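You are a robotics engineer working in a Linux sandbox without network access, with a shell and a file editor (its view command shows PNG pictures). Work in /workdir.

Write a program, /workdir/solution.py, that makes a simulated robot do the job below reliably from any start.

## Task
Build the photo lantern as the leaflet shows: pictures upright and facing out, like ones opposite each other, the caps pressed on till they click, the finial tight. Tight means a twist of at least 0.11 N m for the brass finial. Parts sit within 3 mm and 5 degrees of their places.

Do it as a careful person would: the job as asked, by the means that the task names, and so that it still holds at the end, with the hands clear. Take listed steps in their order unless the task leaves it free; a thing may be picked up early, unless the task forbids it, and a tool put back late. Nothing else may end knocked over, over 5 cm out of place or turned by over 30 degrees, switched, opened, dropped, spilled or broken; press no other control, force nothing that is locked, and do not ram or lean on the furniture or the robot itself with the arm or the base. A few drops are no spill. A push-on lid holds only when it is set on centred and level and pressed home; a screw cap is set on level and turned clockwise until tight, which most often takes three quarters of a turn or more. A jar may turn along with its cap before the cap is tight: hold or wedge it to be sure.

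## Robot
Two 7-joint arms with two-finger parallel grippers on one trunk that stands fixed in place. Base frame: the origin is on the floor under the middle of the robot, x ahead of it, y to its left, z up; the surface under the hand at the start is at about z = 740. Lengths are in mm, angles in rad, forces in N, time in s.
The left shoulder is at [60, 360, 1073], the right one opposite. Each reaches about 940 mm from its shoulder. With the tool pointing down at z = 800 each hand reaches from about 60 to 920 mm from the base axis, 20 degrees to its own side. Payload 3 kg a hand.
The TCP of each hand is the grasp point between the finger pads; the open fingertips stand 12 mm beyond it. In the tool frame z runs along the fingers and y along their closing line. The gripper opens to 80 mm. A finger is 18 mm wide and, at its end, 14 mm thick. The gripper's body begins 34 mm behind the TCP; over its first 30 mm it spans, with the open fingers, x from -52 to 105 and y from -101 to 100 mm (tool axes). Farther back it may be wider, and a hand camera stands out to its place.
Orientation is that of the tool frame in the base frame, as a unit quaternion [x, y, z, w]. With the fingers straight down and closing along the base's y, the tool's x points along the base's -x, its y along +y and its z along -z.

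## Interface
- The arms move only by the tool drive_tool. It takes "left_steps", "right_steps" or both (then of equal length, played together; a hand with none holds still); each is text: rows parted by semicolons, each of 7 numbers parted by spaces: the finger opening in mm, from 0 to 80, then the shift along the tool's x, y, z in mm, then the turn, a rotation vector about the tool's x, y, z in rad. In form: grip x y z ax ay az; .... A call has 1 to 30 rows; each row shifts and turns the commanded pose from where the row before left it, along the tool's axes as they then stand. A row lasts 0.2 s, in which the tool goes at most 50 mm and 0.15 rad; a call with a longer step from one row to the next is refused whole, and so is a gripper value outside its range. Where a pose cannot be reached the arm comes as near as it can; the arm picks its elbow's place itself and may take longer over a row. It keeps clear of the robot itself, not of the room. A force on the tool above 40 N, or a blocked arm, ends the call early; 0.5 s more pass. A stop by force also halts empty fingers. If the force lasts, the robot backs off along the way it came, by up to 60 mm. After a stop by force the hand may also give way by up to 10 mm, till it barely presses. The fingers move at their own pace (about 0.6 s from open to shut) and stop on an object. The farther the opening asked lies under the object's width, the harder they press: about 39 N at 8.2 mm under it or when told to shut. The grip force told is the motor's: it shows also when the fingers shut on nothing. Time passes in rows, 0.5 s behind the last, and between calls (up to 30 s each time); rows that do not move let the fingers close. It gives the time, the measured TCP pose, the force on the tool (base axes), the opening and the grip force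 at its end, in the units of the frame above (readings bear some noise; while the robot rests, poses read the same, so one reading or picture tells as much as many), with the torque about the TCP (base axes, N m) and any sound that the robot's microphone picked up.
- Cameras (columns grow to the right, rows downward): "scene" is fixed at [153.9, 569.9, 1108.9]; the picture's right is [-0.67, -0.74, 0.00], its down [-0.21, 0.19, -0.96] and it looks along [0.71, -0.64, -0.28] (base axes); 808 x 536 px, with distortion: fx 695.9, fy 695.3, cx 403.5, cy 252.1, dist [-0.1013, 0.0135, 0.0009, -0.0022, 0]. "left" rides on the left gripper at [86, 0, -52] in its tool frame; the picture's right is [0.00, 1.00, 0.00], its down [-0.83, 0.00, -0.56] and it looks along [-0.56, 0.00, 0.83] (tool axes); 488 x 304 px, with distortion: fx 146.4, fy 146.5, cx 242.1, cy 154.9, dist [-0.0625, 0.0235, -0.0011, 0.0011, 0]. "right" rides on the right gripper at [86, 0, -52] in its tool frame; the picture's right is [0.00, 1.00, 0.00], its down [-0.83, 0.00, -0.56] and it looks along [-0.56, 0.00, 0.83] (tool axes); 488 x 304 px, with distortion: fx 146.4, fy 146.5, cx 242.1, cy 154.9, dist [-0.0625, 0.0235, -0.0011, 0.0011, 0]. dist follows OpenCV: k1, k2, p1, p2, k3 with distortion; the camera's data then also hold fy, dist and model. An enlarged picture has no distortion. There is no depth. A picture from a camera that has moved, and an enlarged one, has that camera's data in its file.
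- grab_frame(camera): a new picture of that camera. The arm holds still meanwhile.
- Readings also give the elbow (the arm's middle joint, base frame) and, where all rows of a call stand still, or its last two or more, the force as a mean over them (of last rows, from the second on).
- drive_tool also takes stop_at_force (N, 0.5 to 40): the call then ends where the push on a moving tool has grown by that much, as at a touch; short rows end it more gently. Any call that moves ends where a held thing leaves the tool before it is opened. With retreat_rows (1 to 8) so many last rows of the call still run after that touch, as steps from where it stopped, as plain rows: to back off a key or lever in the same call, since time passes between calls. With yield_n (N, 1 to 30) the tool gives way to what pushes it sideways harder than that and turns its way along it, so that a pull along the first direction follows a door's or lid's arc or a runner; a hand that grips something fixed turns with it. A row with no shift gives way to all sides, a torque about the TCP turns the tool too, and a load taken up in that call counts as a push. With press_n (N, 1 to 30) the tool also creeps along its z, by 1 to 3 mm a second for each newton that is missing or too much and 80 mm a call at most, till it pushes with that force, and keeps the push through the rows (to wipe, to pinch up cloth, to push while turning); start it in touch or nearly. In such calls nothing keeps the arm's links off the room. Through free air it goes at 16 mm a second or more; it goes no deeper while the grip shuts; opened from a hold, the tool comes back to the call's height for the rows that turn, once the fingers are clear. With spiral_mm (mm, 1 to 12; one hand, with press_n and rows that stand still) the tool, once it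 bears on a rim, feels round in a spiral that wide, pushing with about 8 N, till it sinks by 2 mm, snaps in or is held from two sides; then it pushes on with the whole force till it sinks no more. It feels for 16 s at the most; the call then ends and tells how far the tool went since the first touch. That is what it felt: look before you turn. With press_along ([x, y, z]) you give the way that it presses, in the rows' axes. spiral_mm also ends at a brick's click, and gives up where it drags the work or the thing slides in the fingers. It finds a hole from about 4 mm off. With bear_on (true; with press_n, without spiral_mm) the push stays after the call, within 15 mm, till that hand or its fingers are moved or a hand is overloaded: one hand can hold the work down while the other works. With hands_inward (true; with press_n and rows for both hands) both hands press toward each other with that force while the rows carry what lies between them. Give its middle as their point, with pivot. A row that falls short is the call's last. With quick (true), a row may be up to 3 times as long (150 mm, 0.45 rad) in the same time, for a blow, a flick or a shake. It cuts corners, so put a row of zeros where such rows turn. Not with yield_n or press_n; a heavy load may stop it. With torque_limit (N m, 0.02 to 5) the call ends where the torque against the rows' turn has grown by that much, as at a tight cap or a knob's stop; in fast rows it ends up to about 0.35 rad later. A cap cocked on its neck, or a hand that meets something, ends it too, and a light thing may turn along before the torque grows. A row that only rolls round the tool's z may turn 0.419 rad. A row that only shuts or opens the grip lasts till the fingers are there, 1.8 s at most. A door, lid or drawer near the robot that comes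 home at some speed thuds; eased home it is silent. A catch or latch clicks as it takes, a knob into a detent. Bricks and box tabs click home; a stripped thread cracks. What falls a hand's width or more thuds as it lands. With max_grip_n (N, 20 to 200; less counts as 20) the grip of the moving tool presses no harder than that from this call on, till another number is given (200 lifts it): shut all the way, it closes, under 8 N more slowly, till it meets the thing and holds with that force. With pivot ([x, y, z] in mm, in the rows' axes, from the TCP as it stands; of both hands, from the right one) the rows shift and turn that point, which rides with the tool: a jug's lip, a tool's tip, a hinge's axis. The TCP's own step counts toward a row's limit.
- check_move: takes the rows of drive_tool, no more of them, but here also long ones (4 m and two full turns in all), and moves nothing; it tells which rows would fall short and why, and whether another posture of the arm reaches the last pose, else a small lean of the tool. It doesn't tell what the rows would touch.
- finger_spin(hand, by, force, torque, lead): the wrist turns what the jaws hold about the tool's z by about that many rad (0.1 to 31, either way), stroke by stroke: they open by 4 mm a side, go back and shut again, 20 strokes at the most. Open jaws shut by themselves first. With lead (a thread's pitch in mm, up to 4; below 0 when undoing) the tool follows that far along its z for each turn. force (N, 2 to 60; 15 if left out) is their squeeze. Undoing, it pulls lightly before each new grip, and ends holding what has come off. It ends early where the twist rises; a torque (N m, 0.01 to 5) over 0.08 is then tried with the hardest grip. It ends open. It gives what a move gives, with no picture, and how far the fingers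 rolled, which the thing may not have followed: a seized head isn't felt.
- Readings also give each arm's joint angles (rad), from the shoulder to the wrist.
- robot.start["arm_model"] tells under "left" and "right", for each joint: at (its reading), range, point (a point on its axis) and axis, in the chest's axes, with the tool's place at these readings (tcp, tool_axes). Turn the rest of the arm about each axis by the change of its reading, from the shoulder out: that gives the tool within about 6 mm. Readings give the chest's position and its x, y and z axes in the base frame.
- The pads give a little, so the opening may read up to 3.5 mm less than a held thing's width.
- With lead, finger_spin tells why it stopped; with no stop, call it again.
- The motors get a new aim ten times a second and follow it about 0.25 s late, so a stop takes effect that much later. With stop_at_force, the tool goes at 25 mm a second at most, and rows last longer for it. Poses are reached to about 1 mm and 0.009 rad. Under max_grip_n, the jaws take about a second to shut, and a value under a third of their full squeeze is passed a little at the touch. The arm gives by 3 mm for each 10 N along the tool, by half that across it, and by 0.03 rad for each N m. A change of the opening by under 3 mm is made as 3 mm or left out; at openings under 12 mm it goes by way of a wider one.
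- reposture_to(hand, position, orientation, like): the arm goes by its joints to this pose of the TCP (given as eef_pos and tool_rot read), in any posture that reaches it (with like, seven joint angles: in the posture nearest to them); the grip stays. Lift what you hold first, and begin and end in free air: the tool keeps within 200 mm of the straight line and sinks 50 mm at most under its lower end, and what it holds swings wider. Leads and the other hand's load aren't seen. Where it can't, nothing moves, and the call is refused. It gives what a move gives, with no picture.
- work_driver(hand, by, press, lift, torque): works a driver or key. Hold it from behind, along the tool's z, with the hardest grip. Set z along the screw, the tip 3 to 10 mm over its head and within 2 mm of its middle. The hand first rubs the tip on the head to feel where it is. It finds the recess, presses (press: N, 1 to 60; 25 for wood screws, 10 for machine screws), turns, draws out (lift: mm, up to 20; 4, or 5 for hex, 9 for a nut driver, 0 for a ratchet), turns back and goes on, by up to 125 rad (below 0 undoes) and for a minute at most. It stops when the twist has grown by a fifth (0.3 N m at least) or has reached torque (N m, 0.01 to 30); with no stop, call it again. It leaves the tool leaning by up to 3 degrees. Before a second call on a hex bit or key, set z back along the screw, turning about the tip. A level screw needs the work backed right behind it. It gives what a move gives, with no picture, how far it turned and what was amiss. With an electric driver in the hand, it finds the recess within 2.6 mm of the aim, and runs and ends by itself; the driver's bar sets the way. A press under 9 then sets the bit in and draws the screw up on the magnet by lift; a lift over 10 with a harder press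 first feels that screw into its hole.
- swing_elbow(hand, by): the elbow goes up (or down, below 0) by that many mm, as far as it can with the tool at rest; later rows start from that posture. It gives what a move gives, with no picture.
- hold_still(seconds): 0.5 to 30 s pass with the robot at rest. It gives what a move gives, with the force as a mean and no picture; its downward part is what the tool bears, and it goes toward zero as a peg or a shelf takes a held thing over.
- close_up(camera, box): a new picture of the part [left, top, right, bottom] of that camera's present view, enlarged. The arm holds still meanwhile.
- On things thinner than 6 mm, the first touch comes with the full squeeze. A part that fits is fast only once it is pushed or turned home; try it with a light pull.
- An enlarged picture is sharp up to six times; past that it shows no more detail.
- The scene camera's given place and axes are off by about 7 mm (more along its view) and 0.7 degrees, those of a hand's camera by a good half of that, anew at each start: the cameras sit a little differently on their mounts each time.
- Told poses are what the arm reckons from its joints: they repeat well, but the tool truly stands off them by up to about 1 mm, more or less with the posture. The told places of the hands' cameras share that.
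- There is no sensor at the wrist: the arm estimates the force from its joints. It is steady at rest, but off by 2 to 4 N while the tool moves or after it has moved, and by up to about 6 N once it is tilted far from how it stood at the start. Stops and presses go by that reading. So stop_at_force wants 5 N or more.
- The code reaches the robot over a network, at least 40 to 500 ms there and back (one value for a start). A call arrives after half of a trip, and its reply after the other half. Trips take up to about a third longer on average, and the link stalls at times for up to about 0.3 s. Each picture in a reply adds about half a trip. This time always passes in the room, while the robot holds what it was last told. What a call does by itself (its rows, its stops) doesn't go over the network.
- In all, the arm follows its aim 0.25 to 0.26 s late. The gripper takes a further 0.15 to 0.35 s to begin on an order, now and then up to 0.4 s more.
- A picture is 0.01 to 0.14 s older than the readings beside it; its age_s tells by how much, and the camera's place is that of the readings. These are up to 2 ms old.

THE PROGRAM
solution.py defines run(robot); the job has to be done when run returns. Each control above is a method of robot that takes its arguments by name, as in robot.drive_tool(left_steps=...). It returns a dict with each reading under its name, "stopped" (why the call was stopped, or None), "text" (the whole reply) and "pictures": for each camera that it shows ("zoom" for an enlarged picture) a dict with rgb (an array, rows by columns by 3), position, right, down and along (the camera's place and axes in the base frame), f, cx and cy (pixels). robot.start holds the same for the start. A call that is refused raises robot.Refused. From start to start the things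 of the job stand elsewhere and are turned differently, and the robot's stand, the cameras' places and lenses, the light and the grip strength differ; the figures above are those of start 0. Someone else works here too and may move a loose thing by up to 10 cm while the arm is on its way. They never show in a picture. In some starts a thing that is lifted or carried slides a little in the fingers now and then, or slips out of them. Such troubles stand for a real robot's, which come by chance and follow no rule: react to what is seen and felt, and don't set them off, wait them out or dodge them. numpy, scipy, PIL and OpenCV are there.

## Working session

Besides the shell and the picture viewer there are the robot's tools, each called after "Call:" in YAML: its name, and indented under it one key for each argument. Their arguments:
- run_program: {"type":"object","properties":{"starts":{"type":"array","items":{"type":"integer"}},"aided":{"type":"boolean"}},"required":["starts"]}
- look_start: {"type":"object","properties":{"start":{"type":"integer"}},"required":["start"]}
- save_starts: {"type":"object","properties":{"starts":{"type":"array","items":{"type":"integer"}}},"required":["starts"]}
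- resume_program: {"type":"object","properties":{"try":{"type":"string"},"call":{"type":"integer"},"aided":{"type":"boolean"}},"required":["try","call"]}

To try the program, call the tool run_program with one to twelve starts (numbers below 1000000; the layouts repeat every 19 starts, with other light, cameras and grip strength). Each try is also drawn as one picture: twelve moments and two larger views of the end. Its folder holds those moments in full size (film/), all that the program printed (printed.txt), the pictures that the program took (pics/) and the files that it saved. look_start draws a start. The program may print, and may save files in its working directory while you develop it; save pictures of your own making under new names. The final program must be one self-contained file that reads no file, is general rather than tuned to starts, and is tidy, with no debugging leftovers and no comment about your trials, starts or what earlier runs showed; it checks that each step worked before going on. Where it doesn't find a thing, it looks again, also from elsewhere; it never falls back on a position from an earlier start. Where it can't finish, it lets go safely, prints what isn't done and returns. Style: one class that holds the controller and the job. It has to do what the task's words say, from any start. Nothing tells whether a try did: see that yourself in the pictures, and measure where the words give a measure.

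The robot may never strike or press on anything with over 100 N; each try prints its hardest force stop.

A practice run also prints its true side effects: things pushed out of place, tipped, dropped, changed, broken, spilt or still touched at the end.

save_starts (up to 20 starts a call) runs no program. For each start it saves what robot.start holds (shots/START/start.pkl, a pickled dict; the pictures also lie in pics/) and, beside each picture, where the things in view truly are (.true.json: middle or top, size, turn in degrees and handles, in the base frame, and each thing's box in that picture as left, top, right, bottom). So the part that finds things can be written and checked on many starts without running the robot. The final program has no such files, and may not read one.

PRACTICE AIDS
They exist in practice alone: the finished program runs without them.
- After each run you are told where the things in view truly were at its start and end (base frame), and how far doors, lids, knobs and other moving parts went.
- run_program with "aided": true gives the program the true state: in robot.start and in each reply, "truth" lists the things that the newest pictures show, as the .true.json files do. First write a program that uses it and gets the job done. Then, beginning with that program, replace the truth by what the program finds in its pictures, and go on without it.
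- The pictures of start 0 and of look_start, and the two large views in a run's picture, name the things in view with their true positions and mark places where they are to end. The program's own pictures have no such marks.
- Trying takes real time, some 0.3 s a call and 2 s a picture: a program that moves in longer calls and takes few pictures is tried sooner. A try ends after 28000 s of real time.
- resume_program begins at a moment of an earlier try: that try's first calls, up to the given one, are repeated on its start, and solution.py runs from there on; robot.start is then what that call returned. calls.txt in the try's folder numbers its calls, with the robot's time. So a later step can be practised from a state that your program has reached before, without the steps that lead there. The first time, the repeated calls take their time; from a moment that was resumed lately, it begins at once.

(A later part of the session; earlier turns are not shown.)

```bash
cd /workdir/dev && cat p3_fit.py p4_find.py
```

```text
# ---------------------------------------------------------------- fitting shapes to pictures

def make_view(picture, camera, tool_at=None):
    """An undistorted picture with its camera's told pose and its light, warmth and green channels."""
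    told, tool = pose(picture["position"]), None
    told[:3, :3] = Rotation.from_matrix(np.array([picture[k] for k in ("right", "down", "along")]).T).as_matrix()
    if tool_at is not None:
        tool = told @ inv(CAMERA_MOUNT)
        tool[:3, 3] = tool_at
        told = tool @ CAMERA_MOUNT
    rgb = picture["rgb"].astype(np.float32)
    mix = np.array([[1 / 3, 1 / 3, 1 / 3], [0.5, 0, -0.5], [-0.25, 0.5, -0.25]], np.float32)
    return Record(camera=camera, told=told, T=told, tool=tool, f=picture["f"], rgb=rgb,
                  centre=np.array([picture["cx"], picture["cy"]]), size=np.array(rgb.shape[1::-1]),
                  channels=cv2.GaussianBlur(rgb @ mix.T, (0, 0), 0.8))


def project(view, points):
    """Pixels and depths of points in the base frame."""
    local = place(inv(view.T), points)
    depth = local[..., 2]
    return view.centre + view.f * local[..., :2] / np.maximum(depth, 1.0)[..., None], depth


def sample(image, pixels):
    pixels = pixels.astype(np.float32)
    return cv2.remap(image, pixels[..., 0], pixels[..., 1], cv2.INTER_LINEAR, borderMode=cv2.BORDER_REPLICATE)


def sighting(view, shape, T, moves, others=()):
    """A shape expected at T in a view. moves: (unknown's name, its frame, sign); others may hide it."""
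    return Record(view=view, shape=shape, T=T, moves=list(moves), others=list(others))


def moved(s, values):
    T = s.T
    for name, frame, sign in s.moves:
        step = pose(values[name][:3], values[name][3:])
        T = frame @ (step if sign > 0 else inv(step)) @ inv(frame) @ T
    return pose(T[:3, 3], turn_of(T))


def scan_edges(s, values, radius):
    """How strong an edge the picture shows at each pixel across the shape's expected edges."""
    view, T = s.view, moved(s, values)
    eye = view.T[:3, 3]
    scale = view.f / max(np.linalg.norm(T[:3, 3] - eye), 60.0)
    local, ways, tone = outline(s.shape, place(inv(T), eye), max(0.7, 7 / scale))
    points = place(T, local)
    pixels, depth = project(view, points)
    keep = (depth > 20) & (pixels > 4).all(axis=1) & (pixels < view.size - 5).all(axis=1)
    for shape, U in s.others:
        if keep.any():
            back = inv(U)
            ends = points[keep] - 2.5 * unit(points[keep] - eye)
            keep[keep] = ~blocked(shape, place(back, eye), place(back, ends), -0.3)
    if keep.sum() < 3:
        return None
    local, points, pixels, depth, tone = local[keep], points[keep], pixels[keep], depth[keep], tone[keep]
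    along = unit(project(view, points + 0.1 * ways[keep] @ T[:3, :3].T)[0] - pixels)
    normal = np.c_[-along[:, 1], along[:, 0]]
    reach = np.maximum(radius * view.f / depth, 2.0)
    half = int(min(reach.max(), 120)) + 3
    offsets = np.arange(-half, half + 1)
    line = pixels[:, None] + offsets[None, :, None] * normal[:, None]
    profile = np.mean([sample(view.channels, line + d * along[:, None]) for d in (-2.5, -1.2, 0, 1.2, 2.5)], axis=0)
    slope = np.gradient(profile, axis=1)
    signed = np.maximum((slope * tone[:, None]).sum(axis=2), 0)
    strength = np.where(tone.any(axis=1)[:, None], signed, np.linalg.norm(slope, axis=2))
    return Record(sighting=s, local=local, pixels=pixels, normal=normal, reach=reach, offsets=offsets,
                  strength=strength, scale=view.f / depth, outer=tone.any(axis=1))


def edge_slopes(scan, values, columns):
    """The edges' present offsets in pixels, and how these change with each unknown."""
    s = scan.sighting
    points = place(moved(s, values), scan.local)
    pixels, depth = project(s.view, points)
    ray = (pixels - s.view.centre) / s.view.f
    push = np.c_[scan.normal, -(scan.normal * ray).sum(axis=1)] @ s.view.T[:3, :3].T * (s.view.f / depth)[:, None]
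    J = np.zeros((len(points), 6 * len(columns)))
    for name, frame, sign in s.moves:
        k = 6 * columns.index(name)
        J[:, k:k + 3] += sign * push @ frame[:3, :3]
        J[:, k + 3:k + 6] += sign * np.cross(points - frame[:3, 3], push) @ frame[:3, :3]
    return ((pixels - scan.pixels) * scan.normal).sum(axis=1), J


def pick_edges(scan):
    """For each edge point the offset of the likeliest edge in the picture, and how clear that is."""
    g, rows = scan.strength, np.arange(len(scan.strength))
    peak = (g >= np.roll(g, 1, axis=1)) & (g > np.roll(g, -1, axis=1))
    nearness = scan.offsets / scan.reach[:, None]
    merit = np.where(peak & (np.abs(nearness) <= 1), g / (g + 12) * np.exp(-0.7 * nearness ** 2), 0)
    merit[:, [0, -1]] = 0
    k = np.clip(merit.argmax(axis=1), 1, g.shape[1] - 2)
    before, best, after = g[rows, k - 1], g[rows, k], g[rows, k + 1]
    offset = scan.offsets[k] + np.clip(0.5 * (after - before) / np.maximum(2 * best - before - after, 1e-6), -1, 1)
    return offset, np.where(merit.max(axis=1) > 0, best ** 2 / (best ** 2 + 3.0 ** 2), 0)


def vote(sightings, values, name, spans, radius):
    """Set one unknown to the point of a grid (spans: axis -> (half width, step)) with most edge support."""
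    columns = list(values)
    axes = [np.arange(-int(w / d), int(w / d) + 1) * d for w, d in spans.values()]
    grid = np.array(list(itertools.product(*axes)), np.float32)
    support = np.zeros(len(grid))
    for s in sightings:
        scan = scan_edges(s, values, radius)
        if scan is None:
            continue
        J = edge_slopes(scan, values, columns)[1][:, [6 * columns.index(name) + axis for axis in spans]]
        blur = 0.4 * np.abs(J * [d for _, d in spans.values()]).max(axis=1).mean()
        clear = ndimage.maximum_filter1d(scan.strength / (scan.strength + 8), 1 + 2 * int(blur), axis=1)
        clear = ndimage.gaussian_filter1d(clear, max(blur, 0.7), axis=1)
        some = np.arange(0, len(J), 1 + len(J) // 400)
        k = np.clip(np.rint(grid @ J[some].T).astype(int) - scan.offsets[0], 0, len(scan.offsets) - 1)
        support += clear[some, k].sum(axis=1) * len(J) / len(some)
    values[name][list(spans)] += grid[support.argmax()]


def refine(sightings, values, spreads, radii, slack=0.4):
    """Robust least squares of the unknowns (six numbers each, with these prior spreads) on the edges.

    Leaves in each sighting how many edge points it has and what share of them lie within slack mm of an edge.
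    """
    columns = [name for name in values if any(name == move[0] for s in sightings for move in s.moves)]
    spread = np.maximum(np.concatenate([spreads[name] for name in columns]), 1e-7)
    x = np.concatenate([values[name] for name in columns])
    H = np.eye(len(x))
    for radius in radii:
        scans = [scan for scan in (scan_edges(s, values, radius) for s in sightings) if scan is not None]
        picks = [pick_edges(scan) for scan in scans]
        for s in sightings:
            s.count, s.share = 0, 0.0
        for tolerance in (0.5, 0.3, 0.2):
            H, g = np.eye(len(x)), -x / spread
            for scan, (offset, clarity) in zip(scans, picks):
                now, J = edge_slopes(scan, values, columns)
                miss = offset - now
                weight = clarity / (1 + (miss / np.maximum(tolerance * scan.reach, 0.6)) ** 2) / 2.0 ** 2
                J = J * spread
                H += J.T @ (J * weight[:, None])
                g += J.T @ (miss * weight)
                good = (np.abs(miss) < np.maximum(slack * scan.scale, 1.0)) & (clarity > 0.3)
                counted = scan.outer if scan.outer.sum() >= 10 else np.ones(len(good), bool)
                scan.sighting.count, scan.sighting.share = int(counted.sum()), float(good[counted].mean())
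            x = x + np.linalg.solve(H, g) * spread
            values.update({name: x[6 * i:6 * i + 6].copy() for i, name in enumerate(columns)})
    doubt = np.sqrt(np.diag(np.linalg.inv(H))) * spread
    return {name: doubt[6 * i:6 * i + 6] for i, name in enumerate(columns)}


def support_of(sightings, blind=0.0, unseen=0):
    """The share of the expected edges, and so many more, that the pictures bear out; blind if next to none shows."""
    total = sum(s.count for s in sightings)
    return sum(s.count * s.share for s in sightings) / (total + unseen) if total >= 12 else blind


# ---------------------------------------------------------------- finding things by their colours

WORK_X, WORK_Y, CELL = (530.0, 1060.0), (-470.0, 470.0), 2.0


def circle(r, z, n=8):
    return [(r * math.cos(a), r * math.sin(a), z) for a in np.arange(n) * 2 * math.pi / n]


def square(r, z, along=(-0.8, 0.0, 0.8)):
    return [p for a in along for p in ((r, a * r, z), (-r, a * r, z), (a * r, r, z), (a * r, -r, z))]


def sheet(ys, zs, lean=0.0):
    return [(z * math.sin(lean), y, z * math.cos(lean)) for y in ys for z in zs]


# For each kind: the height of its foot over the table, the turns to try, and where colours are (+) or are not (-).
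LOOKS = {
    "base": (0, np.arange(-45, 45, 6), [("wood", 1, square(58, 24) + square(32, 24, [0])), ("dark", 0.5, circle(22, 28)),
                                       ("wood", -0.7, square(72, 24))]),
    "frame": (8, np.arange(-45, 45, 6), [("wood", 1, square(53, 8) + square(38, 8)), ("wood", -0.6, square(66, 8)),
                                        ("wood", -0.8, square(20, 8))]),
    "roof": (0, np.arange(-45, 45, 6), [("dark", 1, square(31, 12) + square(18, 24)), ("dark", -0.9, square(44, 8))]),
    "post": (12, [0], [("dark", 1, [p for z in (8, 28, 48, 68, 88) for p in circle(4, z, 4)]),
                       ("dark", -0.5, [p for z in (16, 48, 80) for p in circle(20, z)]),
                       ("dark", -0.3, [(0, 0, 110)]), ("wood", 0.5, circle(14, 0))]),
    "cap": (0, [0], [("brass", 1, circle(3.5, 8)), ("brass", -0.8, circle(15, 8)), ("wood", -0.8, circle(18, 8))]),
    "finial": (0, [0], [("brass", 1, circle(9.5, 4) + circle(3, 20, 4)), ("wood", -0.8, circle(26, 8))]),
    "light": (0, [0], [("pale", 1, circle(15, 22) + circle(9, 22)), ("pale", -0.9, circle(30, 16))]),
    "tube": (0, [0], [("pale", 1, circle(26.5, 70, 16)), ("pale", -0.6, circle(35, 70, 16)), ("wood", -1, circle(18, 40)),
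                      ("pale", -0.3, circle(19, 70))]),
    "hills": (8, np.arange(-42, 43, 7), [("sky", 0.5, sheet((-35, 0, 20, 35), (72, 82))),
                                        ("green", 0.5, sheet((-35, -12, 12, 35), (20, 32))),
                                        ("sky", -0.4, sheet((-45, 45), (64, 80)) + sheet((-20, 20), [94])),
                                        ("green", -0.4, sheet((-45, 45), (20, 32)) + sheet((-20, 20), [8]))]),
    "dog": (8, np.arange(-42, 43, 7), [("pink", 0.7, sheet([-36], (64, 72, 82)) + sheet((-24, -12, 0, 36), [84])),
                                      ("dark", 0.3, sheet((-32, 34), (24, 40))), ("pale", 0.2, sheet((-8, 4), (20, 32))),
                                      ("pink", -0.5, sheet((-45, 45), (64, 80)) + sheet((-20, 20), [94]))]),
    "leaflet": (0, np.arange(-20, 21, 4), [("pale", 1, sheet(range(-200, 201, 25), (5, 12, 40), LEAFLET_LEAN)),
                                          ("pale", -1, sheet(range(-200, 201, 25), [-10], 1.5)),
                                          ("pale", -0.3, sheet((-225, 225), (12, 40), LEAFLET_LEAN))]),
}

# For what may have fallen: its colour, and the leans at which it comes to rest on the bare table.
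RESTS = {"light": ("pale", (0, 90, 138)), "tube": ("pale", (0, 90)), "post": ("dark", (0, 90)), "frame": ("wood", (0,)),
         "cap": ("brass", (0, 90, 180)), "roof": ("dark", (0, 126)), "finial": ("brass", (0, 90, 117)),
         "dog": ("print", (5, 45, 90)), "hills": ("print", (5, 45, 90))}
PANE_FACE = sheet((-34, -17, 0, 17, 34), (5, 24, 43, 62, 81))
PANE_RIM = sheet((-45, 45), (5, 24, 43, 62, 81)) + sheet((-34, -17, 0, 17, 34), (-5, 91))


def fallen_look(kind, lean):
    """The like of a LOOKS entry for a thing that rests on the table at this lean."""
    if not lean:
        return 0, *LOOKS[kind][1:]
    colour, points = RESTS[kind][0], place(resting(kind, lean), SKINS[kind])
    low, high, middle = points.min(axis=0) - 10, points.max(axis=0) + 10, points.mean(axis=0)
    inside = middle + 0.75 * (points[::len(points) // 30] - middle)
    outside = [(x, y, middle[2]) for x in (low[0], 0, high[0]) for y in (low[1], 0, high[1]) if x or y]
    return 0, np.arange(0, 360, 15), [(colour, 1, inside), (colour, -0.7, outside), ("wood", -0.5 * (colour == "brass"), outside)]


def colours(rgb):
    """How much each pixel is of each colour, from its values as multiples of the table's own."""
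    r, g, b = np.moveaxis(rgb, 2, 0)
    light, whole = rgb.mean(axis=2), rgb.sum(axis=2) + 0.3
    warmth, greenness = (r - b) / whole, (g - (r + b) / 2) / whole

    def above(value, low, high):
        return np.clip((value - low) / (high - low), 0, 1).astype(np.float32)

    maps = dict(wood=above(warmth, 0.10, 0.18) * above(greenness, -0.06, -0.03) * above((r - g) / whole, 0.0, 0.03),
                brass=above((g - b) / whole, 0.11, 0.18) * above((r - g) / whole, 0.0, 0.03),
                dark=above(-light, -0.72, -0.55) * above(-np.abs(warmth), -0.2, -0.12),
                pale=above(light, 1.15, 1.4) * above(-np.abs(warmth), -0.16, -0.1),
                green=above(greenness, 0.05, 0.1) * above((g - r) / whole, 0.0, 0.04),
                sky=above(-warmth, 0.03, 0.08) * above(light, 0.7, 0.9),
                pink=above((r - g) / whole, 0.04, 0.08) * above(-(g - b) / whole, -0.06, -0.03))
    return dict(maps, print=np.max([maps[name] for name in ("pale", "green", "sky", "pink")], axis=0))


def unmasked(view, things):
    """Where a hand's view shows neither the fingers nor these things."""
    free = np.ones(view.rgb.shape[:2], np.float32)
    fingers = [place(view.tool, list(itertools.product(*box))) for box in hand_boxes(view.opening)[:4]]
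    for points in fingers + [place(thing.T, SKINS[thing.kind]) for thing in things]:
        pixels, depth = project(view, points)
        if (depth > 10).any():
            cv2.fillConvexPoly(free, cv2.convexHull(pixels[depth > 10].astype(np.int32)), 0.0)
    return free


def colour_plan(views, table, masked):
    """Views from one place, laid on the table's plane and told apart by colour, without the masked things."""
    origin, size = np.array([WORK_X[0] - 80, WORK_Y[0] - 180]), (650, 400)
    y, x = np.meshgrid(np.arange(size[0]) * CELL + origin[1], np.arange(size[1]) * CELL + origin[0])
    ground = np.stack([x, y, np.full_like(x, table)], axis=-1)
    total, weight = np.zeros(x.shape + (3,)), np.zeros(x.shape)
    for view in views:
        pixels, depth = project(view, ground)
        inside = (depth > 20) & (pixels > 1).all(axis=2) & (pixels < view.size - 2).all(axis=2)
        share = inside * sample(unmasked(view, masked), pixels) * view.f ** 2
        total += share[..., None] * sample(cv2.GaussianBlur(view.rgb, (0, 0), 0.7), pixels)
        weight += share
    seen = weight > 1
    rgb = total / np.maximum(weight, 1)[..., None]
    top = seen & (x > 570) & (x < 920) & (np.abs(y) < 400)
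    top = rgb[top if top.sum() > 500 else seen] + 1
    light = top.mean(axis=1, keepdims=True)
    grey = np.median(top / light, axis=0) * np.median(light)
    maps = {name: share * seen for name, share in dict(colours(rgb / grey), seen=np.ones_like(x, np.float32)).items()}
    return Record(views=views, eye=views[0].T[:3, 3], table=table, origin=origin, grey=grey, maps=maps)


def propose(plans, kind, count, look=None):
    """The likeliest places of a kind of thing in some colour plans, as (score, pose); near views count most."""
    foot, turns, probes = look or LOOKS[kind]
    pad = 120
    nx, ny = (int((span[1] - span[0]) / CELL) for span in (WORK_X, WORK_Y))
    corner = np.array([WORK_X[0], WORK_Y[0]])
    cells = corner + CELL * np.moveaxis(np.indices((nx + 2 * pad, ny + 2 * pad)) - pad, 0, 2)
    nearness = [((((cells - plan.eye[:2]) / 300) ** 2).sum(axis=2) + 1).astype(np.float32) ** -1.5 for plan in plans]

    def lifted(plan, colour, z):
        k = (plan.eye[2] - plan.table) / max(plan.eye[2] - plan.table - z, 20.0)
        shift = (plan.eye[:2] + k * (corner - pad * CELL - plan.eye[:2]) - plan.origin) / CELL
        return cv2.warpAffine(plan.maps[colour], np.array([[k, 0, shift[1]], [0, k, shift[0]]]),
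                              cells.shape[1::-1], flags=cv2.INTER_LINEAR | cv2.WARP_INVERSE_MAP)

    @functools.lru_cache(64)
    def level(colour, z):
        shown, seen = (sum(w * lifted(plan, c, z) for plan, w in zip(plans, nearness)) for c in (colour, "seen"))
        return shown / (seen + 1e-4)

    best, best_turn = np.full((nx, ny), -9.0, np.float32), np.zeros((nx, ny))
    for turn in np.array(turns) * DEG:
        score = np.zeros((nx, ny), np.float32)
        for colour, weight, points in probes:
            for x, y, z in place(upright(0, 0, foot, turn), points):
                i, j = pad + round(x / CELL), pad + round(y / CELL)
                score += weight / len(points) * level(colour, 2 * round(z / 2))[i:i + nx, j:j + ny]
        best_turn[score > best] = turn
        best = np.maximum(best, score)
    best = cv2.GaussianBlur(best, (0, 0), 0.8)
    found = []
    while len(found) < count and best.max() > 0.2:
        i, j = np.unravel_index(best.argmax(), best.shape)
        found.append((float(best[i, j]), upright(*cells[pad + i, pad + j], plans[0].table + foot, best_turn[i, j])))
        cv2.circle(best, (int(j), int(i)), int(max(np.abs(SKINS[kind][:, :2]).max() * 0.8, 20) / CELL), -9.0, -1)
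    return found


def probe(view, turns, places, probes):
    """The score of colour probes in a view with colour maps, for each of many turns and places."""
    score = 0
    for colour, weight, points in probes:
        pixels = project(view, np.array(points) @ turns.transpose(0, 2, 1) + places[:, None])[0]
        score += weight * sample(view.maps[colour], pixels).mean(axis=1)
    return score


def search_pane(kind, views, at, table):
    """The rough pose of a pane that lies any way round near a place: a random search that narrows on its colours."""
    luck, middle = np.random.default_rng(0), MIDDLES[kind]
    probes = [("print", 1, PANE_FACE), ("print", -1, PANE_RIM), ("dark", 0.6 * (kind == "dog"), PANE_FACE)]
    turns = Rotation.from_quat(luck.normal(size=(20000, 4))).as_matrix()
    middles = luck.uniform((*(at[:2] - 50), table), (*(at[:2] + 50), table + 70), (len(turns), 3))
    for spread in 0.65 ** np.arange(8):
        middles[:, 2] = np.maximum(middles[:, 2], table + np.abs(turns[:, 2]) @ SKINS[kind].std(axis=0))
        best = np.argsort(-sum(probe(view, turns, middles - turns @ middle, probes) for view in views))[:200]
        found = pose(middles[best[0]], Rotation.from_matrix(turns[best[0]]).as_rotvec()) @ pose(-middle)
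        best = np.repeat(best, 25)
        turns = turns[best] @ Rotation.from_rotvec(luck.normal(0, 0.2 * spread, (len(best), 3))).as_matrix()
        middles = middles[best] + luck.normal(0, 7 * spread, (len(best), 3))
    return found


def spun(kind, T, turn):
    """The pose, turned about the thing's middle."""
    return T @ pose(MIDDLES[kind], turn) @ pose(-MIDDLES[kind])


def tell_pane(guess, T, views):
    """Of both kinds and a pane's four like poses, what the views show; among equals, the nearest to a guess."""
    def merit(option):
        kind, U = option
        sides = [LOOKS[kind][2] if place(inv(U), view.T[:3, 3])[0] < 0 else [("pale", 1, PANE_FACE)] for view in views]
        score = sum(probe(view, U[None, :3, :3], U[None, :3, 3], side)[0] for view, side in zip(views, sides))
        return score - 0.04 * gap(U, guess.T)[1] + 0.2 * (kind == guess.kind)

    return max(((kind, spun(kind, T, math.pi * axis)) for kind in ("dog", "hills") for axis in np.eye(4, 3)), key=merit)
```

```bash
cd /workdir/dev && sed -n 1,470p p5_job.py
```

```text
# ---------------------------------------------------------------- the job

def part(count, seats, entry, height, width, folds, yaws=(0,), spots=((0, 0, 0),), spare=14, tilt=50, score=0.6,
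         rest=2.3, waist=None, topple=5, skew=90):
    """A kind of part.

    entry, rest: how far over its seat it first meets the lantern, and at most comes to rest.
    height, spots, yaws, tilt: where and how it is held; waist, skew: where, and how far askew, once it has fallen.
    folds: into how many like turns it falls. topple: from what lean it drops back on its foot.
    """
    return Record(**locals())


SIDES = [upright(0, 0, DECK, k * 90 * DEG) @ pose((-ROD, 0, 0)) for k in range(4)]
PANE = dict(entry=POST_TOP - DECK, height=84.5, width=2.4, folds=1, yaws=(90, -90), spare=10, score=0.55,
            spots=[(0, 0, 0), (0, -18, 0), (0, 18, 0)], waist=43)
KIT = {
    "base": part(1, [], 0, POST_TOP + 13, 5, 1, yaws=range(0, 360, 30), tilt=15, score=0.4),
    "rack": part(1, [], 0, 0, 0, 2),
    "light": part(1, [pose((0, 0, DECK))], 7.3, 20.5, 37.8, 24, waist=13, topple=55),
    "tube": part(1, [pose((0, 0, DECK))], 7.3, 62, 56, 24, score=0.4, waist=55, topple=10),
    "post": part(4, [pose((*at, POCKET_FLOOR)) for at in CORNERS], ROD_TOP - POCKET_FLOOR, 86, 18, 4, score=0.9,
                 waist=72, topple=3, skew=30),
    "dog": part(2, SIDES, **PANE),
    "hills": part(2, SIDES, **PANE),
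    "frame": part(1, [pose((0, 0, POST_TOP))], ROD_TOP - POST_TOP, 6.5, 25, 4, yaws=(90, -90),
                  spots=[(45.5, 0, 0), (45.5, 0, 6.5)]),
    "cap": part(4, [pose((*at, FRAME_TOP)) for at in CORNERS], ROD_TOP - FRAME_TOP, 14.5, 14.8, 24, rest=3.0,
                waist=9, topple=15),
    "roof": part(1, [pose((0, 0, FRAME_TOP - 7))], 7, 43.5, 21.6, 4, yaws=range(0, 90, 15), waist=41,
                 topple=50, skew=-1),
    "finial": part(1, [pose((0, 0, NECK_TOP))], 8.2, 13.5, 24, 24, tilt=0, rest=7.2, waist=8, topple=38),
}
STEPS = ("light", "tube", "post", "dog", "hills", "frame", "cap", "roof", "finial")
PANES = ("dog", "hills")
TWO_ENDED = ("post", "tube")
HOLDERS = {"rack": PANES, "board": ("post",)}
SLOTS = [upright(x, y, 0, yaw) for x in (-45, 45) for y in (-56, 56) for yaw in (0, math.pi)]
UPPER_ARM, FOREARM, FULL_STRETCH = 326.6, 392.8, 712.0
AWKWARD, OUT_OF_REACH = 12.0, 1000.0
MOUNT_SPREAD = np.array([4, 4, 6, 0.005, 0.005, 0.005])
SCENE_SPREAD = np.array([16, 16, 16, 0.012, 0.012, 0.012])
POSE_SPREAD = np.array([0.3, 0.3, 0.3, 0.0007, 0.0007, 0.0007])
AIM_SCATTER = np.diag([0.4, 0.4, 0.4, 0.003, 0.003, 0.003]) ** 2
STILL = np.zeros(6)
Setback = RuntimeError


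def item(kind, T):
    """A thing on the bench. Once built in, seat is its pose on the base and fast tells that it needs no more;
    a doubtful one needs a close look."""
    return Record(kind=kind, T=T, seat=None, fast=False, doubtful=False)


def make_plan(cost, hand, thing, take, put, grip):
    """How a thing is moved.

    take, grip: the tool's pose on it, as it stands and as it is counted once held; put: the tool's pose at the goal.
    host, seat, entry: what it goes into, where, and how deep; origin: where it is set down otherwise.
    """
    kit = KIT[thing.kind]
    return Record(cost=cost, hand=hand, thing=thing, take=inv(thing.T) @ take, put=put, grip=grip, hold=inv(grip),
                  host=None, seat=None, entry=kit.entry, origin=thing.T, edgewise=False,
                  opening=kit.width + kit.spare, widths=(max(kit.width - 5, 0.5), kit.width + 2))


def middle_of(thing):
    return place(thing.T, MIDDLES[thing.kind])


def has_fallen(thing):
    """Whether a thing has to be set up before it can be built in."""
    return bool(KIT[thing.kind].waist) and lean_of(thing.T) > (8 if thing.kind in PANES else 25) * DEG


class LanternBuilder:
    """Finds the kit, then takes one part after the other, lines it up by eye and seats it by feel."""

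    def __init__(self, robot):
        self.robot = robot
        self.state = dict(robot.start)
        self.lenses = {name: dict(picture, rgb=None, size=np.array(picture["rgb"].shape[1::-1]))
                       for name, picture in robot.start["pictures"].items()}
        self.mounts = {name: np.zeros(6) for name in self.lenses}
        self.scene_helps = False
        self.hands = []
        for name, side in (("left", 1), ("right", -1)):
            shoulder = np.add(robot.start["chest position"], robot.start["arm_model"][name]["point"][1])
            self.hands.append(Record(name=name, side=side, shoulder=shoulder, grip=80.0, load=None, hold=None,
                                     plan=None, calibrated=False))
            self.forget_aim(self.hands[-1])
        self.table = 740.0
        self.things = []
        self.base = self.handled = None
        self.greys = {}
        self.drawn = set()
        self.failed = []
        self.heard = ""

    # ------------------------------------------------------------ moving

    def call(self, control, **arguments):
        try:
            reply = getattr(self.robot, control)(**arguments)
        except self.robot.Refused as refusal:
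            raise Setback(f"{control} was refused: {refusal}") from refusal
        self.state.update(reply)
        self.heard += str(reply.get("heard", ""))
        for hand in self.hands:
            if hand.load:
                hand.load.T = self.tool(hand) @ hand.hold
        return reply

    def read(self, hand, name):
        return self.state[f"{hand.name}_{name}"]

    def tool(self, hand):
        return pose(self.read(hand, "eef_pos"), Rotation.from_quat(self.read(hand, "tool_rot")).as_rotvec())

    def forget_aim(self, hand):
        hand.aim, hand.doubt = self.tool(hand), AIM_SCATTER.copy()

    def note_aim(self, hand, aim):
        """The joints stop in small steps round the commanded pose: a Kalman filter keeps track of the latter."""
        carry = np.eye(6)
        carry[:3, 3:] = np.cross(np.eye(3), aim[:3, 3] - hand.aim[:3, 3]).T
        doubt = carry @ hand.doubt @ carry.T + 0.01 * AIM_SCATTER
        T = self.tool(hand)
        miss = np.r_[T[:3, 3] - aim[:3, 3], turn_of(T @ inv(aim))]
        if miss @ np.linalg.solve(doubt + AIM_SCATTER, miss) > 45:
            return self.forget_aim(hand)
        gain = doubt @ np.linalg.inv(doubt + AIM_SCATTER)
        fix = gain @ miss
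        hand.aim, hand.doubt = pose(aim[:3, 3] + fix[:3], fix[3:]) @ pose(-aim[:3, 3]) @ aim, doubt - gain @ doubt

    def grips(self, plan):
        """Whether the fingers stand as wide as they do on the plan's thing."""
        return plan.widths[0] < self.read(plan.hand, "width") < plan.widths[1]

    def drive(self, hand, rows, **options):
        """Play rows; gives why they were stopped, or None."""
        for first in range(0, len(rows), 30):
            some = rows[first:first + 30]
            text = ";".join(" ".join(f"{v:.6f}" for v in (hand.grip, *row)) for row in some)
            stopped = self.call("drive_tool", **{hand.name + "_steps": text}, **options)["stopped"]
            if stopped or "press_n" in options:
                self.forget_aim(hand)
            elif np.any(some):
                self.note_aim(hand, functools.reduce(np.matmul, [pose(row[:3], row[3:]) for row in some], hand.aim))
            if hand.load and not self.grips(hand.plan):
                hand.load, hand.plan.thing.doubtful = None, True
                if hand.plan.host is self.base and self.off_seat(hand.plan, hand.plan.thing.T)[0] < 40:
                    self.leave_in_seat(hand.plan)
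                raise Setback(f"the {hand.plan.thing.kind} has slipped out")
            if stopped:
                return stopped
        return None

    def go(self, hand, path, step=45.0, **options):
        """Straight from pose to pose, at most step mm a row."""
        T, rows = hand.aim, []
        for goal in path:
            distance, angle = gap(T, goal)
            n = max(1, math.ceil(distance / step), math.ceil(angle / 0.14))
            shift, turn = (goal[:3, 3] - T[:3, 3]) / n, turn_of(inv(T) @ goal) / n
            for _ in range(n):
                rows.append((*(shift @ T[:3, :3]), *turn))
                T = pose(shift) @ T @ pose(turn=turn)
        return self.drive(hand, rows + [STILL] * (0 if options else 2), **options)

    def set_grip(self, hand, opening):
        hand.grip = min(80.0, opening)
        self.drive(hand, [STILL] * 2)

    def press(self, hand, force, rows, **options):
        """Push straight down with this force for so many rows."""
        down = [float(v) for v in -UP @ self.tool(hand)[:3, :3]]
        self.drive(hand, [STILL] * rows, press_n=force, press_along=down, **options)

    @staticmethod
    def stretch(hand, T):
        """How far the wrist has to be from the shoulder for this tool pose."""
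        away = T[:3, 3] - 207 * T[:3, 2] - hand.shoulder
        along = away @ T[:3, 2]
        return math.hypot(along, np.linalg.norm(away - along * T[:3, 2]) - 88)

    @staticmethod
    def bend(hand, T):
        """How far the tool has to point above the forearm's line, with the elbow up; 0 if it points below."""
        fingers, away = T[:3, 2], T[:3, 3] - 207 * T[:3, 2] - hand.shoulder
        away = away - 88 * unit(away - (away @ fingers) * fingers)
        length = np.linalg.norm(away)
        corner = np.clip((length ** 2 + FOREARM ** 2 - UPPER_ARM ** 2) / (2 * length * FOREARM), -1, 1)
        pitch = math.asin(away[2] / length) - math.acos(corner) - 12 * DEG
        along, _, above = fingers @ upright(0, 0, 0, math.atan2(away[1], away[0]))[:3, :3] @ pose(turn=(0, -pitch, 0))[:3, :3]
        return math.acos(min(along, 1.0)) if above > 0 else 0.0

    @staticmethod
    def twist(hand, T):
        """The tool's heading, and how far that is from the middle of the last joint's range."""
        away = T[:3, 3] - hand.shoulder
        middle = math.atan2(away[1], away[0]) - hand.side * 45 * DEG
        off = wrap(math.atan2(-T[0, 1], T[1, 1]) - middle)
        return middle + off, off

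    def drawn_in(self, hand, T, limit=FULL_STRETCH - 12):
        """The pose, drawn toward the shoulder as far as the arm's length and the leaflet ask."""
        back = pose((*(5 * unit(hand.shoulder[:2] - T[:2, 3])), 0))
        for _ in range(60):
            if self.stretch(hand, T) < limit and self.nearness(T, hand.grip, self.all_of("leaflet")) > 12:
                break
            T = back @ T
        return T

    def lifted(self, hand, T):
        """The pose, raised till the hand and its load pass over everything on the bench."""
        points = hand_corners(hand.grip)
        if hand.load:
            points = np.vstack([points, place(hand.hold, SKINS[hand.load.kind])])
        tops = [place(thing.T, SKINS[thing.kind])[:, 2].max() for thing in self.lying_about() if thing.kind != "leaflet"]
        return raised(T, max(0.0, max(tops + [self.table + ROD_TOP]) + 18 - place(T, points)[:, 2].min()))

    def raise_elbow(self, hand):
        """An elbow drifts sideways from move to move: swing it back up, so that it keeps off the wall."""
        lift, swivel = self.read(hand, "joint angles")[1:3]
        if abs(swivel) > 0.3 and lift > 0.3 and self.stretch(hand, hand.aim) < FULL_STRETCH - 10:
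            self.call("swing_elbow", hand=hand.name, by=100)
            self.drive(hand, [STILL] * 2)
            self.forget_aim(hand)

    def travel(self, hand, goal):
        """Up, across and down to just over goal, turning the way that the last joint allows."""
        here = hand.aim
        ends = [self.lifted(hand, T) for T in (here, goal)]
        yaws = [self.twist(hand, T)[0] for T in ends]
        first, last = (pose(turn=(0, 0, -yaw))[:3, :3] @ T[:3, :3] for yaw, T in zip(yaws, ends))
        swing = Rotation.from_matrix(first.T @ last).as_rotvec()
        n = 1 + int(max(gap(*ends)[0] / 42, (abs(yaws[1] - yaws[0]) + np.linalg.norm(swing)) / 0.15))
        path = [self.drawn_in(hand, ends[0], FULL_STRETCH)] if gap(here, ends[0])[0] > 1 else []
        for s in np.arange(1, n) / n:
            T = upright(*(ends[0][:3, 3] * (1 - s) + ends[1][:3, 3] * s), yaws[0] * (1 - s) + yaws[1] * s)
            T[:3, :3] = T[:3, :3] @ first @ pose(turn=swing * s)[:3, :3]
            path.append(self.drawn_in(hand, self.lifted(hand, T)))
        path.append(self.drawn_in(hand, ends[1], FULL_STRETCH + 1))
        stopped = self.go(hand, path)
        if stopped:
            raise Setback(f"stopped on the way: {stopped}")
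        if gap(self.tool(hand), path[-1])[0] > 8:
            raise Setback("the arm does not get there")
        self.raise_elbow(hand)

    def park(self, hand):
        rest = tool_pose((470, 330, self.table + 500) if hand.side > 0 else (600, -320, self.table + 400))
        if gap(self.tool(hand), rest)[0] > 20:
            self.travel(hand, rest)

    def other(self, hand):
        return self.hands[hand is self.hands[0]]

    def nearest_hand(self, at):
        return min(self.hands, key=lambda hand: math.dist(at, hand.shoulder))

    # ------------------------------------------------------------ looking

    def lying_about(self):
        return [thing for thing in self.things if all(thing is not hand.load for hand in self.hands)]

    def snap(self, camera, points, margin=10.0):
        """An enlarged picture that takes in these points."""
        lens = self.lenses[camera]
        hand = next((hand for hand in self.hands if hand.name == camera), None)
        if hand:
            told = self.tool(hand) @ CAMERA_MOUNT
        else:
            told = pose(lens["position"])
            told[:3, :3] = np.array([lens[k] for k in ("right", "down", "along")]).T
        error = pose(self.mounts[camera][:3], self.mounts[camera][3:])
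        local = place(inv(told @ error), np.reshape(points, (-1, 3)))
        depth = np.maximum(local[:, 2:], 20.0)
        ray = np.clip(local[:, :2] / depth, -1.7, 1.7)
        r2 = (ray ** 2).sum(axis=1, keepdims=True)
        pixels = (lens["cx"], lens["cy"]) + lens["f"] * ray * (1 + lens["dist"][0] * r2 + lens["dist"][1] * r2 ** 2)
        border = lens["f"] * margin / depth
        low, high = (np.clip(p, 0, lens["size"]) for p in ((pixels - border).min(axis=0), (pixels + border).max(axis=0)))
        half = lens["size"] / 2 * np.clip(((high - low) / lens["size"]).max(), 1 / 6, 0.62)
        middle = np.clip((low + high) / 2, half, lens["size"] - half)
        picture = self.call("close_up", camera=camera, box=[int(v) for v in (*(middle - half), *(middle + half))])
        view = make_view(picture["pictures"]["zoom"], camera, self.read(hand, "eef_pos") if hand else None)
        view.T = view.told @ error
        view.opening = self.read(hand, "width") if hand else None
        view.hands = [(hand_shape(self.read(h, "width"), h is hand), self.tool(h)) for h in self.hands]
        return view

    def snap_thing(self, camera, thing, margin=10.0):
        return self.snap(camera, place(thing.T, SKINS[thing.kind][::5]), margin)

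    def sight(self, view, thing, moves):
        """A thing as it should show in a view, with whatever may stand in its way."""
        eye, middle = view.T[:3, 3], thing.T[:3, 3]
        line = eye + np.outer(np.linspace(0, 1, 25), middle - eye)
        others = [(SHAPES[other.kind], other.T) for other in self.things if other is not thing
                  and np.linalg.norm(line - other.T[:3, 3], axis=1).min() < 190 and other.kind != "leaflet"]
        return sighting(view, SHAPES[thing.kind], thing.T, moves, others + view.hands)

    def shift_thing(self, thing, T):
        """Note a thing's new pose; what is built on the base goes along with it."""
        if thing is self.base:
            for other in self.things:
                if other.seat is not None:
                    other.T = T @ inv(thing.T) @ other.T
        thing.T = T

    def locate(self, thing, views, reach, turn=0.12, rise=0.0, lean=0.0, **scoring):
        """Fit a thing's pose to views, looking so far round its present one; gives the pose and its support."""
        spans = {0: (reach, reach / 8), 1: (reach, reach / 8)}
        leans = lean_of(thing.T) > 25 * DEG
        if KIT[thing.kind].folds <= 4 or leans:
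            spans[5] = (turn, turn / 4)
        if rise > 2:
            spans[2] = (rise, rise / 4)
        frame = pose(middle_of(thing)) if leans else thing.T
        values = {"thing": np.zeros(6)}
        sightings = [self.sight(view, thing, [("thing", frame, 1)]) for view in views]
        vote(sightings, values, "thing", spans, 1.5 * reach + 30 * turn)
        sway = max(lean, 0.03 * (thing.kind in PANES and not leans))
        spread = [reach, reach, max(rise, 0.3), lean, sway, turn if 5 in spans else 0]
        radii, slack = ((6, 4, 2.5, 1.5, 1.2), 0.7) if lean else ((2.5, 1.5, 1.0, 0.7), 0.4)
        refine(sightings, values, {"thing": np.array(spread)}, radii, slack)
        self.judge(sightings, values)
        return moved(sightings[0], values), support_of(sightings, **scoring)

    def judge(self, sightings, values):
        return support_of(sightings)

    def survey(self, attempt, masked):
        """Colour plans of the bench from both sides, by the hands that are free, without the masked things."""
        free = [hand for hand in self.hands if not hand.load]
        masked = [*masked, *(hand.load for hand in self.hands if hand.load)]
        x, y = ((620, 190), (660, 260), (570, 130))[attempt % 3]
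        plans = []
        for side in (1, -1):
            hand = max(free, key=lambda hand: hand.side * side)
            self.park(self.other(hand))
            hand.grip = 80.0
            across = side * y if hand.side == side else side * 40
            self.travel(hand, tool_pose((x, across, self.table + 290), tilt=12 * DEG))
            views = [self.snap(hand.name, [(ahead, across + aside, self.table + 20)], margin)
                     for ahead, margin in ((650, 135), (880, 135)) for aside in (-250, 0, 230)]
            plans.append(colour_plan(views, self.table, masked))
            self.greys[hand.name] = plans[-1].grey
        return plans

    def pin_down(self, thing, views):
        """The best fit round a rough pose, begun anew from beside it while the support is poor."""
        rough, best = thing.T, (thing.T, -1.0)
        for yaw in (0, 30, -30) if thing.kind == "post" else (0,):
            for x, y in ((0, 0), (6, 0), (-6, 0), (0, 6), (0, -6)):
                thing.T = rough @ upright(x, y, 0, yaw * DEG)
                fit = self.locate(thing, views, 8, 0.2)
                if fit[1] > best[1] + 0.08:
                    best = fit
                if best[1] > 0.72 or thing.kind in ("cap", "finial"):
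                    return best
        return best

    def find(self, kind, plans, count):
        """Add up to count things of a kind, at the best places in the plans that nothing else takes."""
        views = [view for plan in plans for view in plan.views]
        found = []
        for score, T in propose(plans, kind, count + 6):
            thing = item(kind, T)
            if score > KIT[kind].score and not self.taken(thing, found):
                thing.T, support = self.pin_down(thing, views)
                thing.merit = score + support * (kind not in ("cap", "finial"))
                if (support > 0.5 or kind != "frame") and not self.taken(thing, found):
                    found.append(thing)
        self.things += sorted(found, key=lambda thing: -thing.merit)[:count]

    def behind_leaflet(self, T):
        spots = [place(inv(leaflet.T), T[:3, 3]) for leaflet in self.all_of("leaflet")]
        return any(x > -10 and abs(y) < 285 for x, y, _ in spots)

    def taken(self, thing, more):
        """Whether a thing's place is within another one, or behind the leaflet."""
        for other in self.lying_about() + more:
            size = np.abs(SKINS[other.kind][:, :2]).max(axis=0) * (2 if other.kind == thing.kind else 1) + 6
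            if other.kind in ("base", *STEPS) and (np.abs(place(inv(other.T), thing.T[:3, 3])[:2]) < size).all():
                return True
        return self.behind_leaflet(thing.T)

    def find_base(self):
        """Look for the base where it was, then round about or all over the bench; gives the plans that show it."""
        base = self.base or item("base", np.eye(4))
        known, spent = base.T, self.loose(*STEPS)
        self.things = [thing for thing in self.things if all(thing is not other for other in spent)]
        for attempt in range(3):
            plans = self.survey(attempt, [])
            views = [view for plan in plans for view in plan.views]
            if self.base:
                near = [T for _, T in propose(plans, "base", 12) if math.dist(T[:2, 3], known[:2, 3]) < 130]
                places = [known] + [upright(*T[:3, 3], yaw_of(known) + yaw * DEG)
                                    for T in near + [known] for yaw in (0, 12, -12, 24, -24, 36, -36, 45)]
            else:
                places = [T for score, T in propose(plans, "base", 4) if score > KIT["base"].score]
            best = (known, 0.5)
            for T in places:
                if best[1] < 0.8 or not self.base:
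                    self.shift_thing(base, T)
                    best = max(best, self.locate(base, views, 8), key=lambda fit: fit[1])
            self.shift_thing(base, best[0])
            if best[1] > 0.5:
                self.things += [] if self.base else [base]
                self.base = base
                return plans
        raise Setback("the base is not to be seen")

    def find_leaflet(self, plans):
        places = [T for _, T in propose(plans, "leaflet", 6) if T[0, 3] > self.base.T[0, 3] + 50]
        if places and not self.all_of("leaflet"):
            self.things.append(item("leaflet", places[0] @ pose(turn=(0, LEAFLET_LEAN, 0))))

    def take_stock(self):
        """Find the base and every part that is still loose."""
        known = [thing for thing in self.loose(*STEPS) if not thing.doubtful and lean_of(thing.T) < 0.06]
        first = not self.all_of(*STEPS)
        plans = self.find_base()
        if self.built():
            masked = self.built() + [hand.load for hand in self.hands if hand.load]
            plans = [colour_plan(plan.views, self.table, masked) for plan in plans]
        for attempt in (1, 2, None) if first else (None,):
            for kind in ("frame", "roof", "tube", "light", "dog", "hills", "post", "finial", "cap"):
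                if self.missing(kind):
                    self.find(kind, plans, self.missing(kind))
            if attempt is None or not any(self.missing(kind) for kind in STEPS):
                break
            plans = self.survey(attempt, [])
        for thing in self.loose(*STEPS):
            thing.doubtful = not first and not any(
                other.kind == thing.kind and np.linalg.norm(other.T[:3, 3] - thing.T[:3, 3]) < 6 for other in known)
        self.note_holders([view for plan in plans for view in plan.views])

    def note_holders(self, views):
        """The rack and the board lie under their parts; once these are partly gone, where they were."""
        panes, posts = self.loose(*PANES), [thing for thing in self.loose("post") if not thing.doubtful]
        if len(posts) == 4 or not self.all_of("board"):
            self.things = [thing for thing in self.things if thing.kind != "board"]
            self.things += [item("board", upright(*post.T[:3, 3], yaw_of(post.T))) for post in posts]
        if len(panes) == 4 or panes and not self.all_of("rack"):
            middle = np.mean([pane.T[:3, 3] for pane in panes], axis=0)
            self.things = [thing for thing in self.things if thing.kind != "rack"]
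            self.things.append(item("rack", upright(*middle, np.median([yaw_of(pane.T) for pane in panes]))))
        for rack in self.all_of("rack"):
            T, support = self.locate(rack, views, 12)
            rack.T = T if support > 0.5 else rack.T

    def examine(self, guess):
        """Look closely from several sides at where a thing is guessed to be, and note what lies there, if anything."""
        kind, at = guess.kind, middle_of(guess)
        hand = self.nearest_hand(at)
        self.park(self.other(hand))
        hand.grip, views = 80.0, []
        sides, margin = ((50, -20, -90, -160), 40) if kind in PANES else ((50, -20, -90), 22)
        for yaw in math.atan2(*(at - hand.shoulder)[1::-1]) + hand.side * np.array(sides) * DEG:
            spot = place(upright(*at[:2], self.table, yaw), (-30, 0, 160))
            self.travel(hand, self.drawn_in(hand, tool_pose(spot, yaw)))
            views.append(self.snap(hand.name, (*at[:2], self.table + 20), np.ptp(SKINS[kind], axis=0).max() / 2 + margin))
        thing = (self.make_out_pane if kind in PANES else self.make_out)(guess, views)
        if thing and all(math.dist(middle_of(thing), middle_of(other)) > 10 for other in self.all_of(*STEPS)):
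            self.things.append(thing)
```

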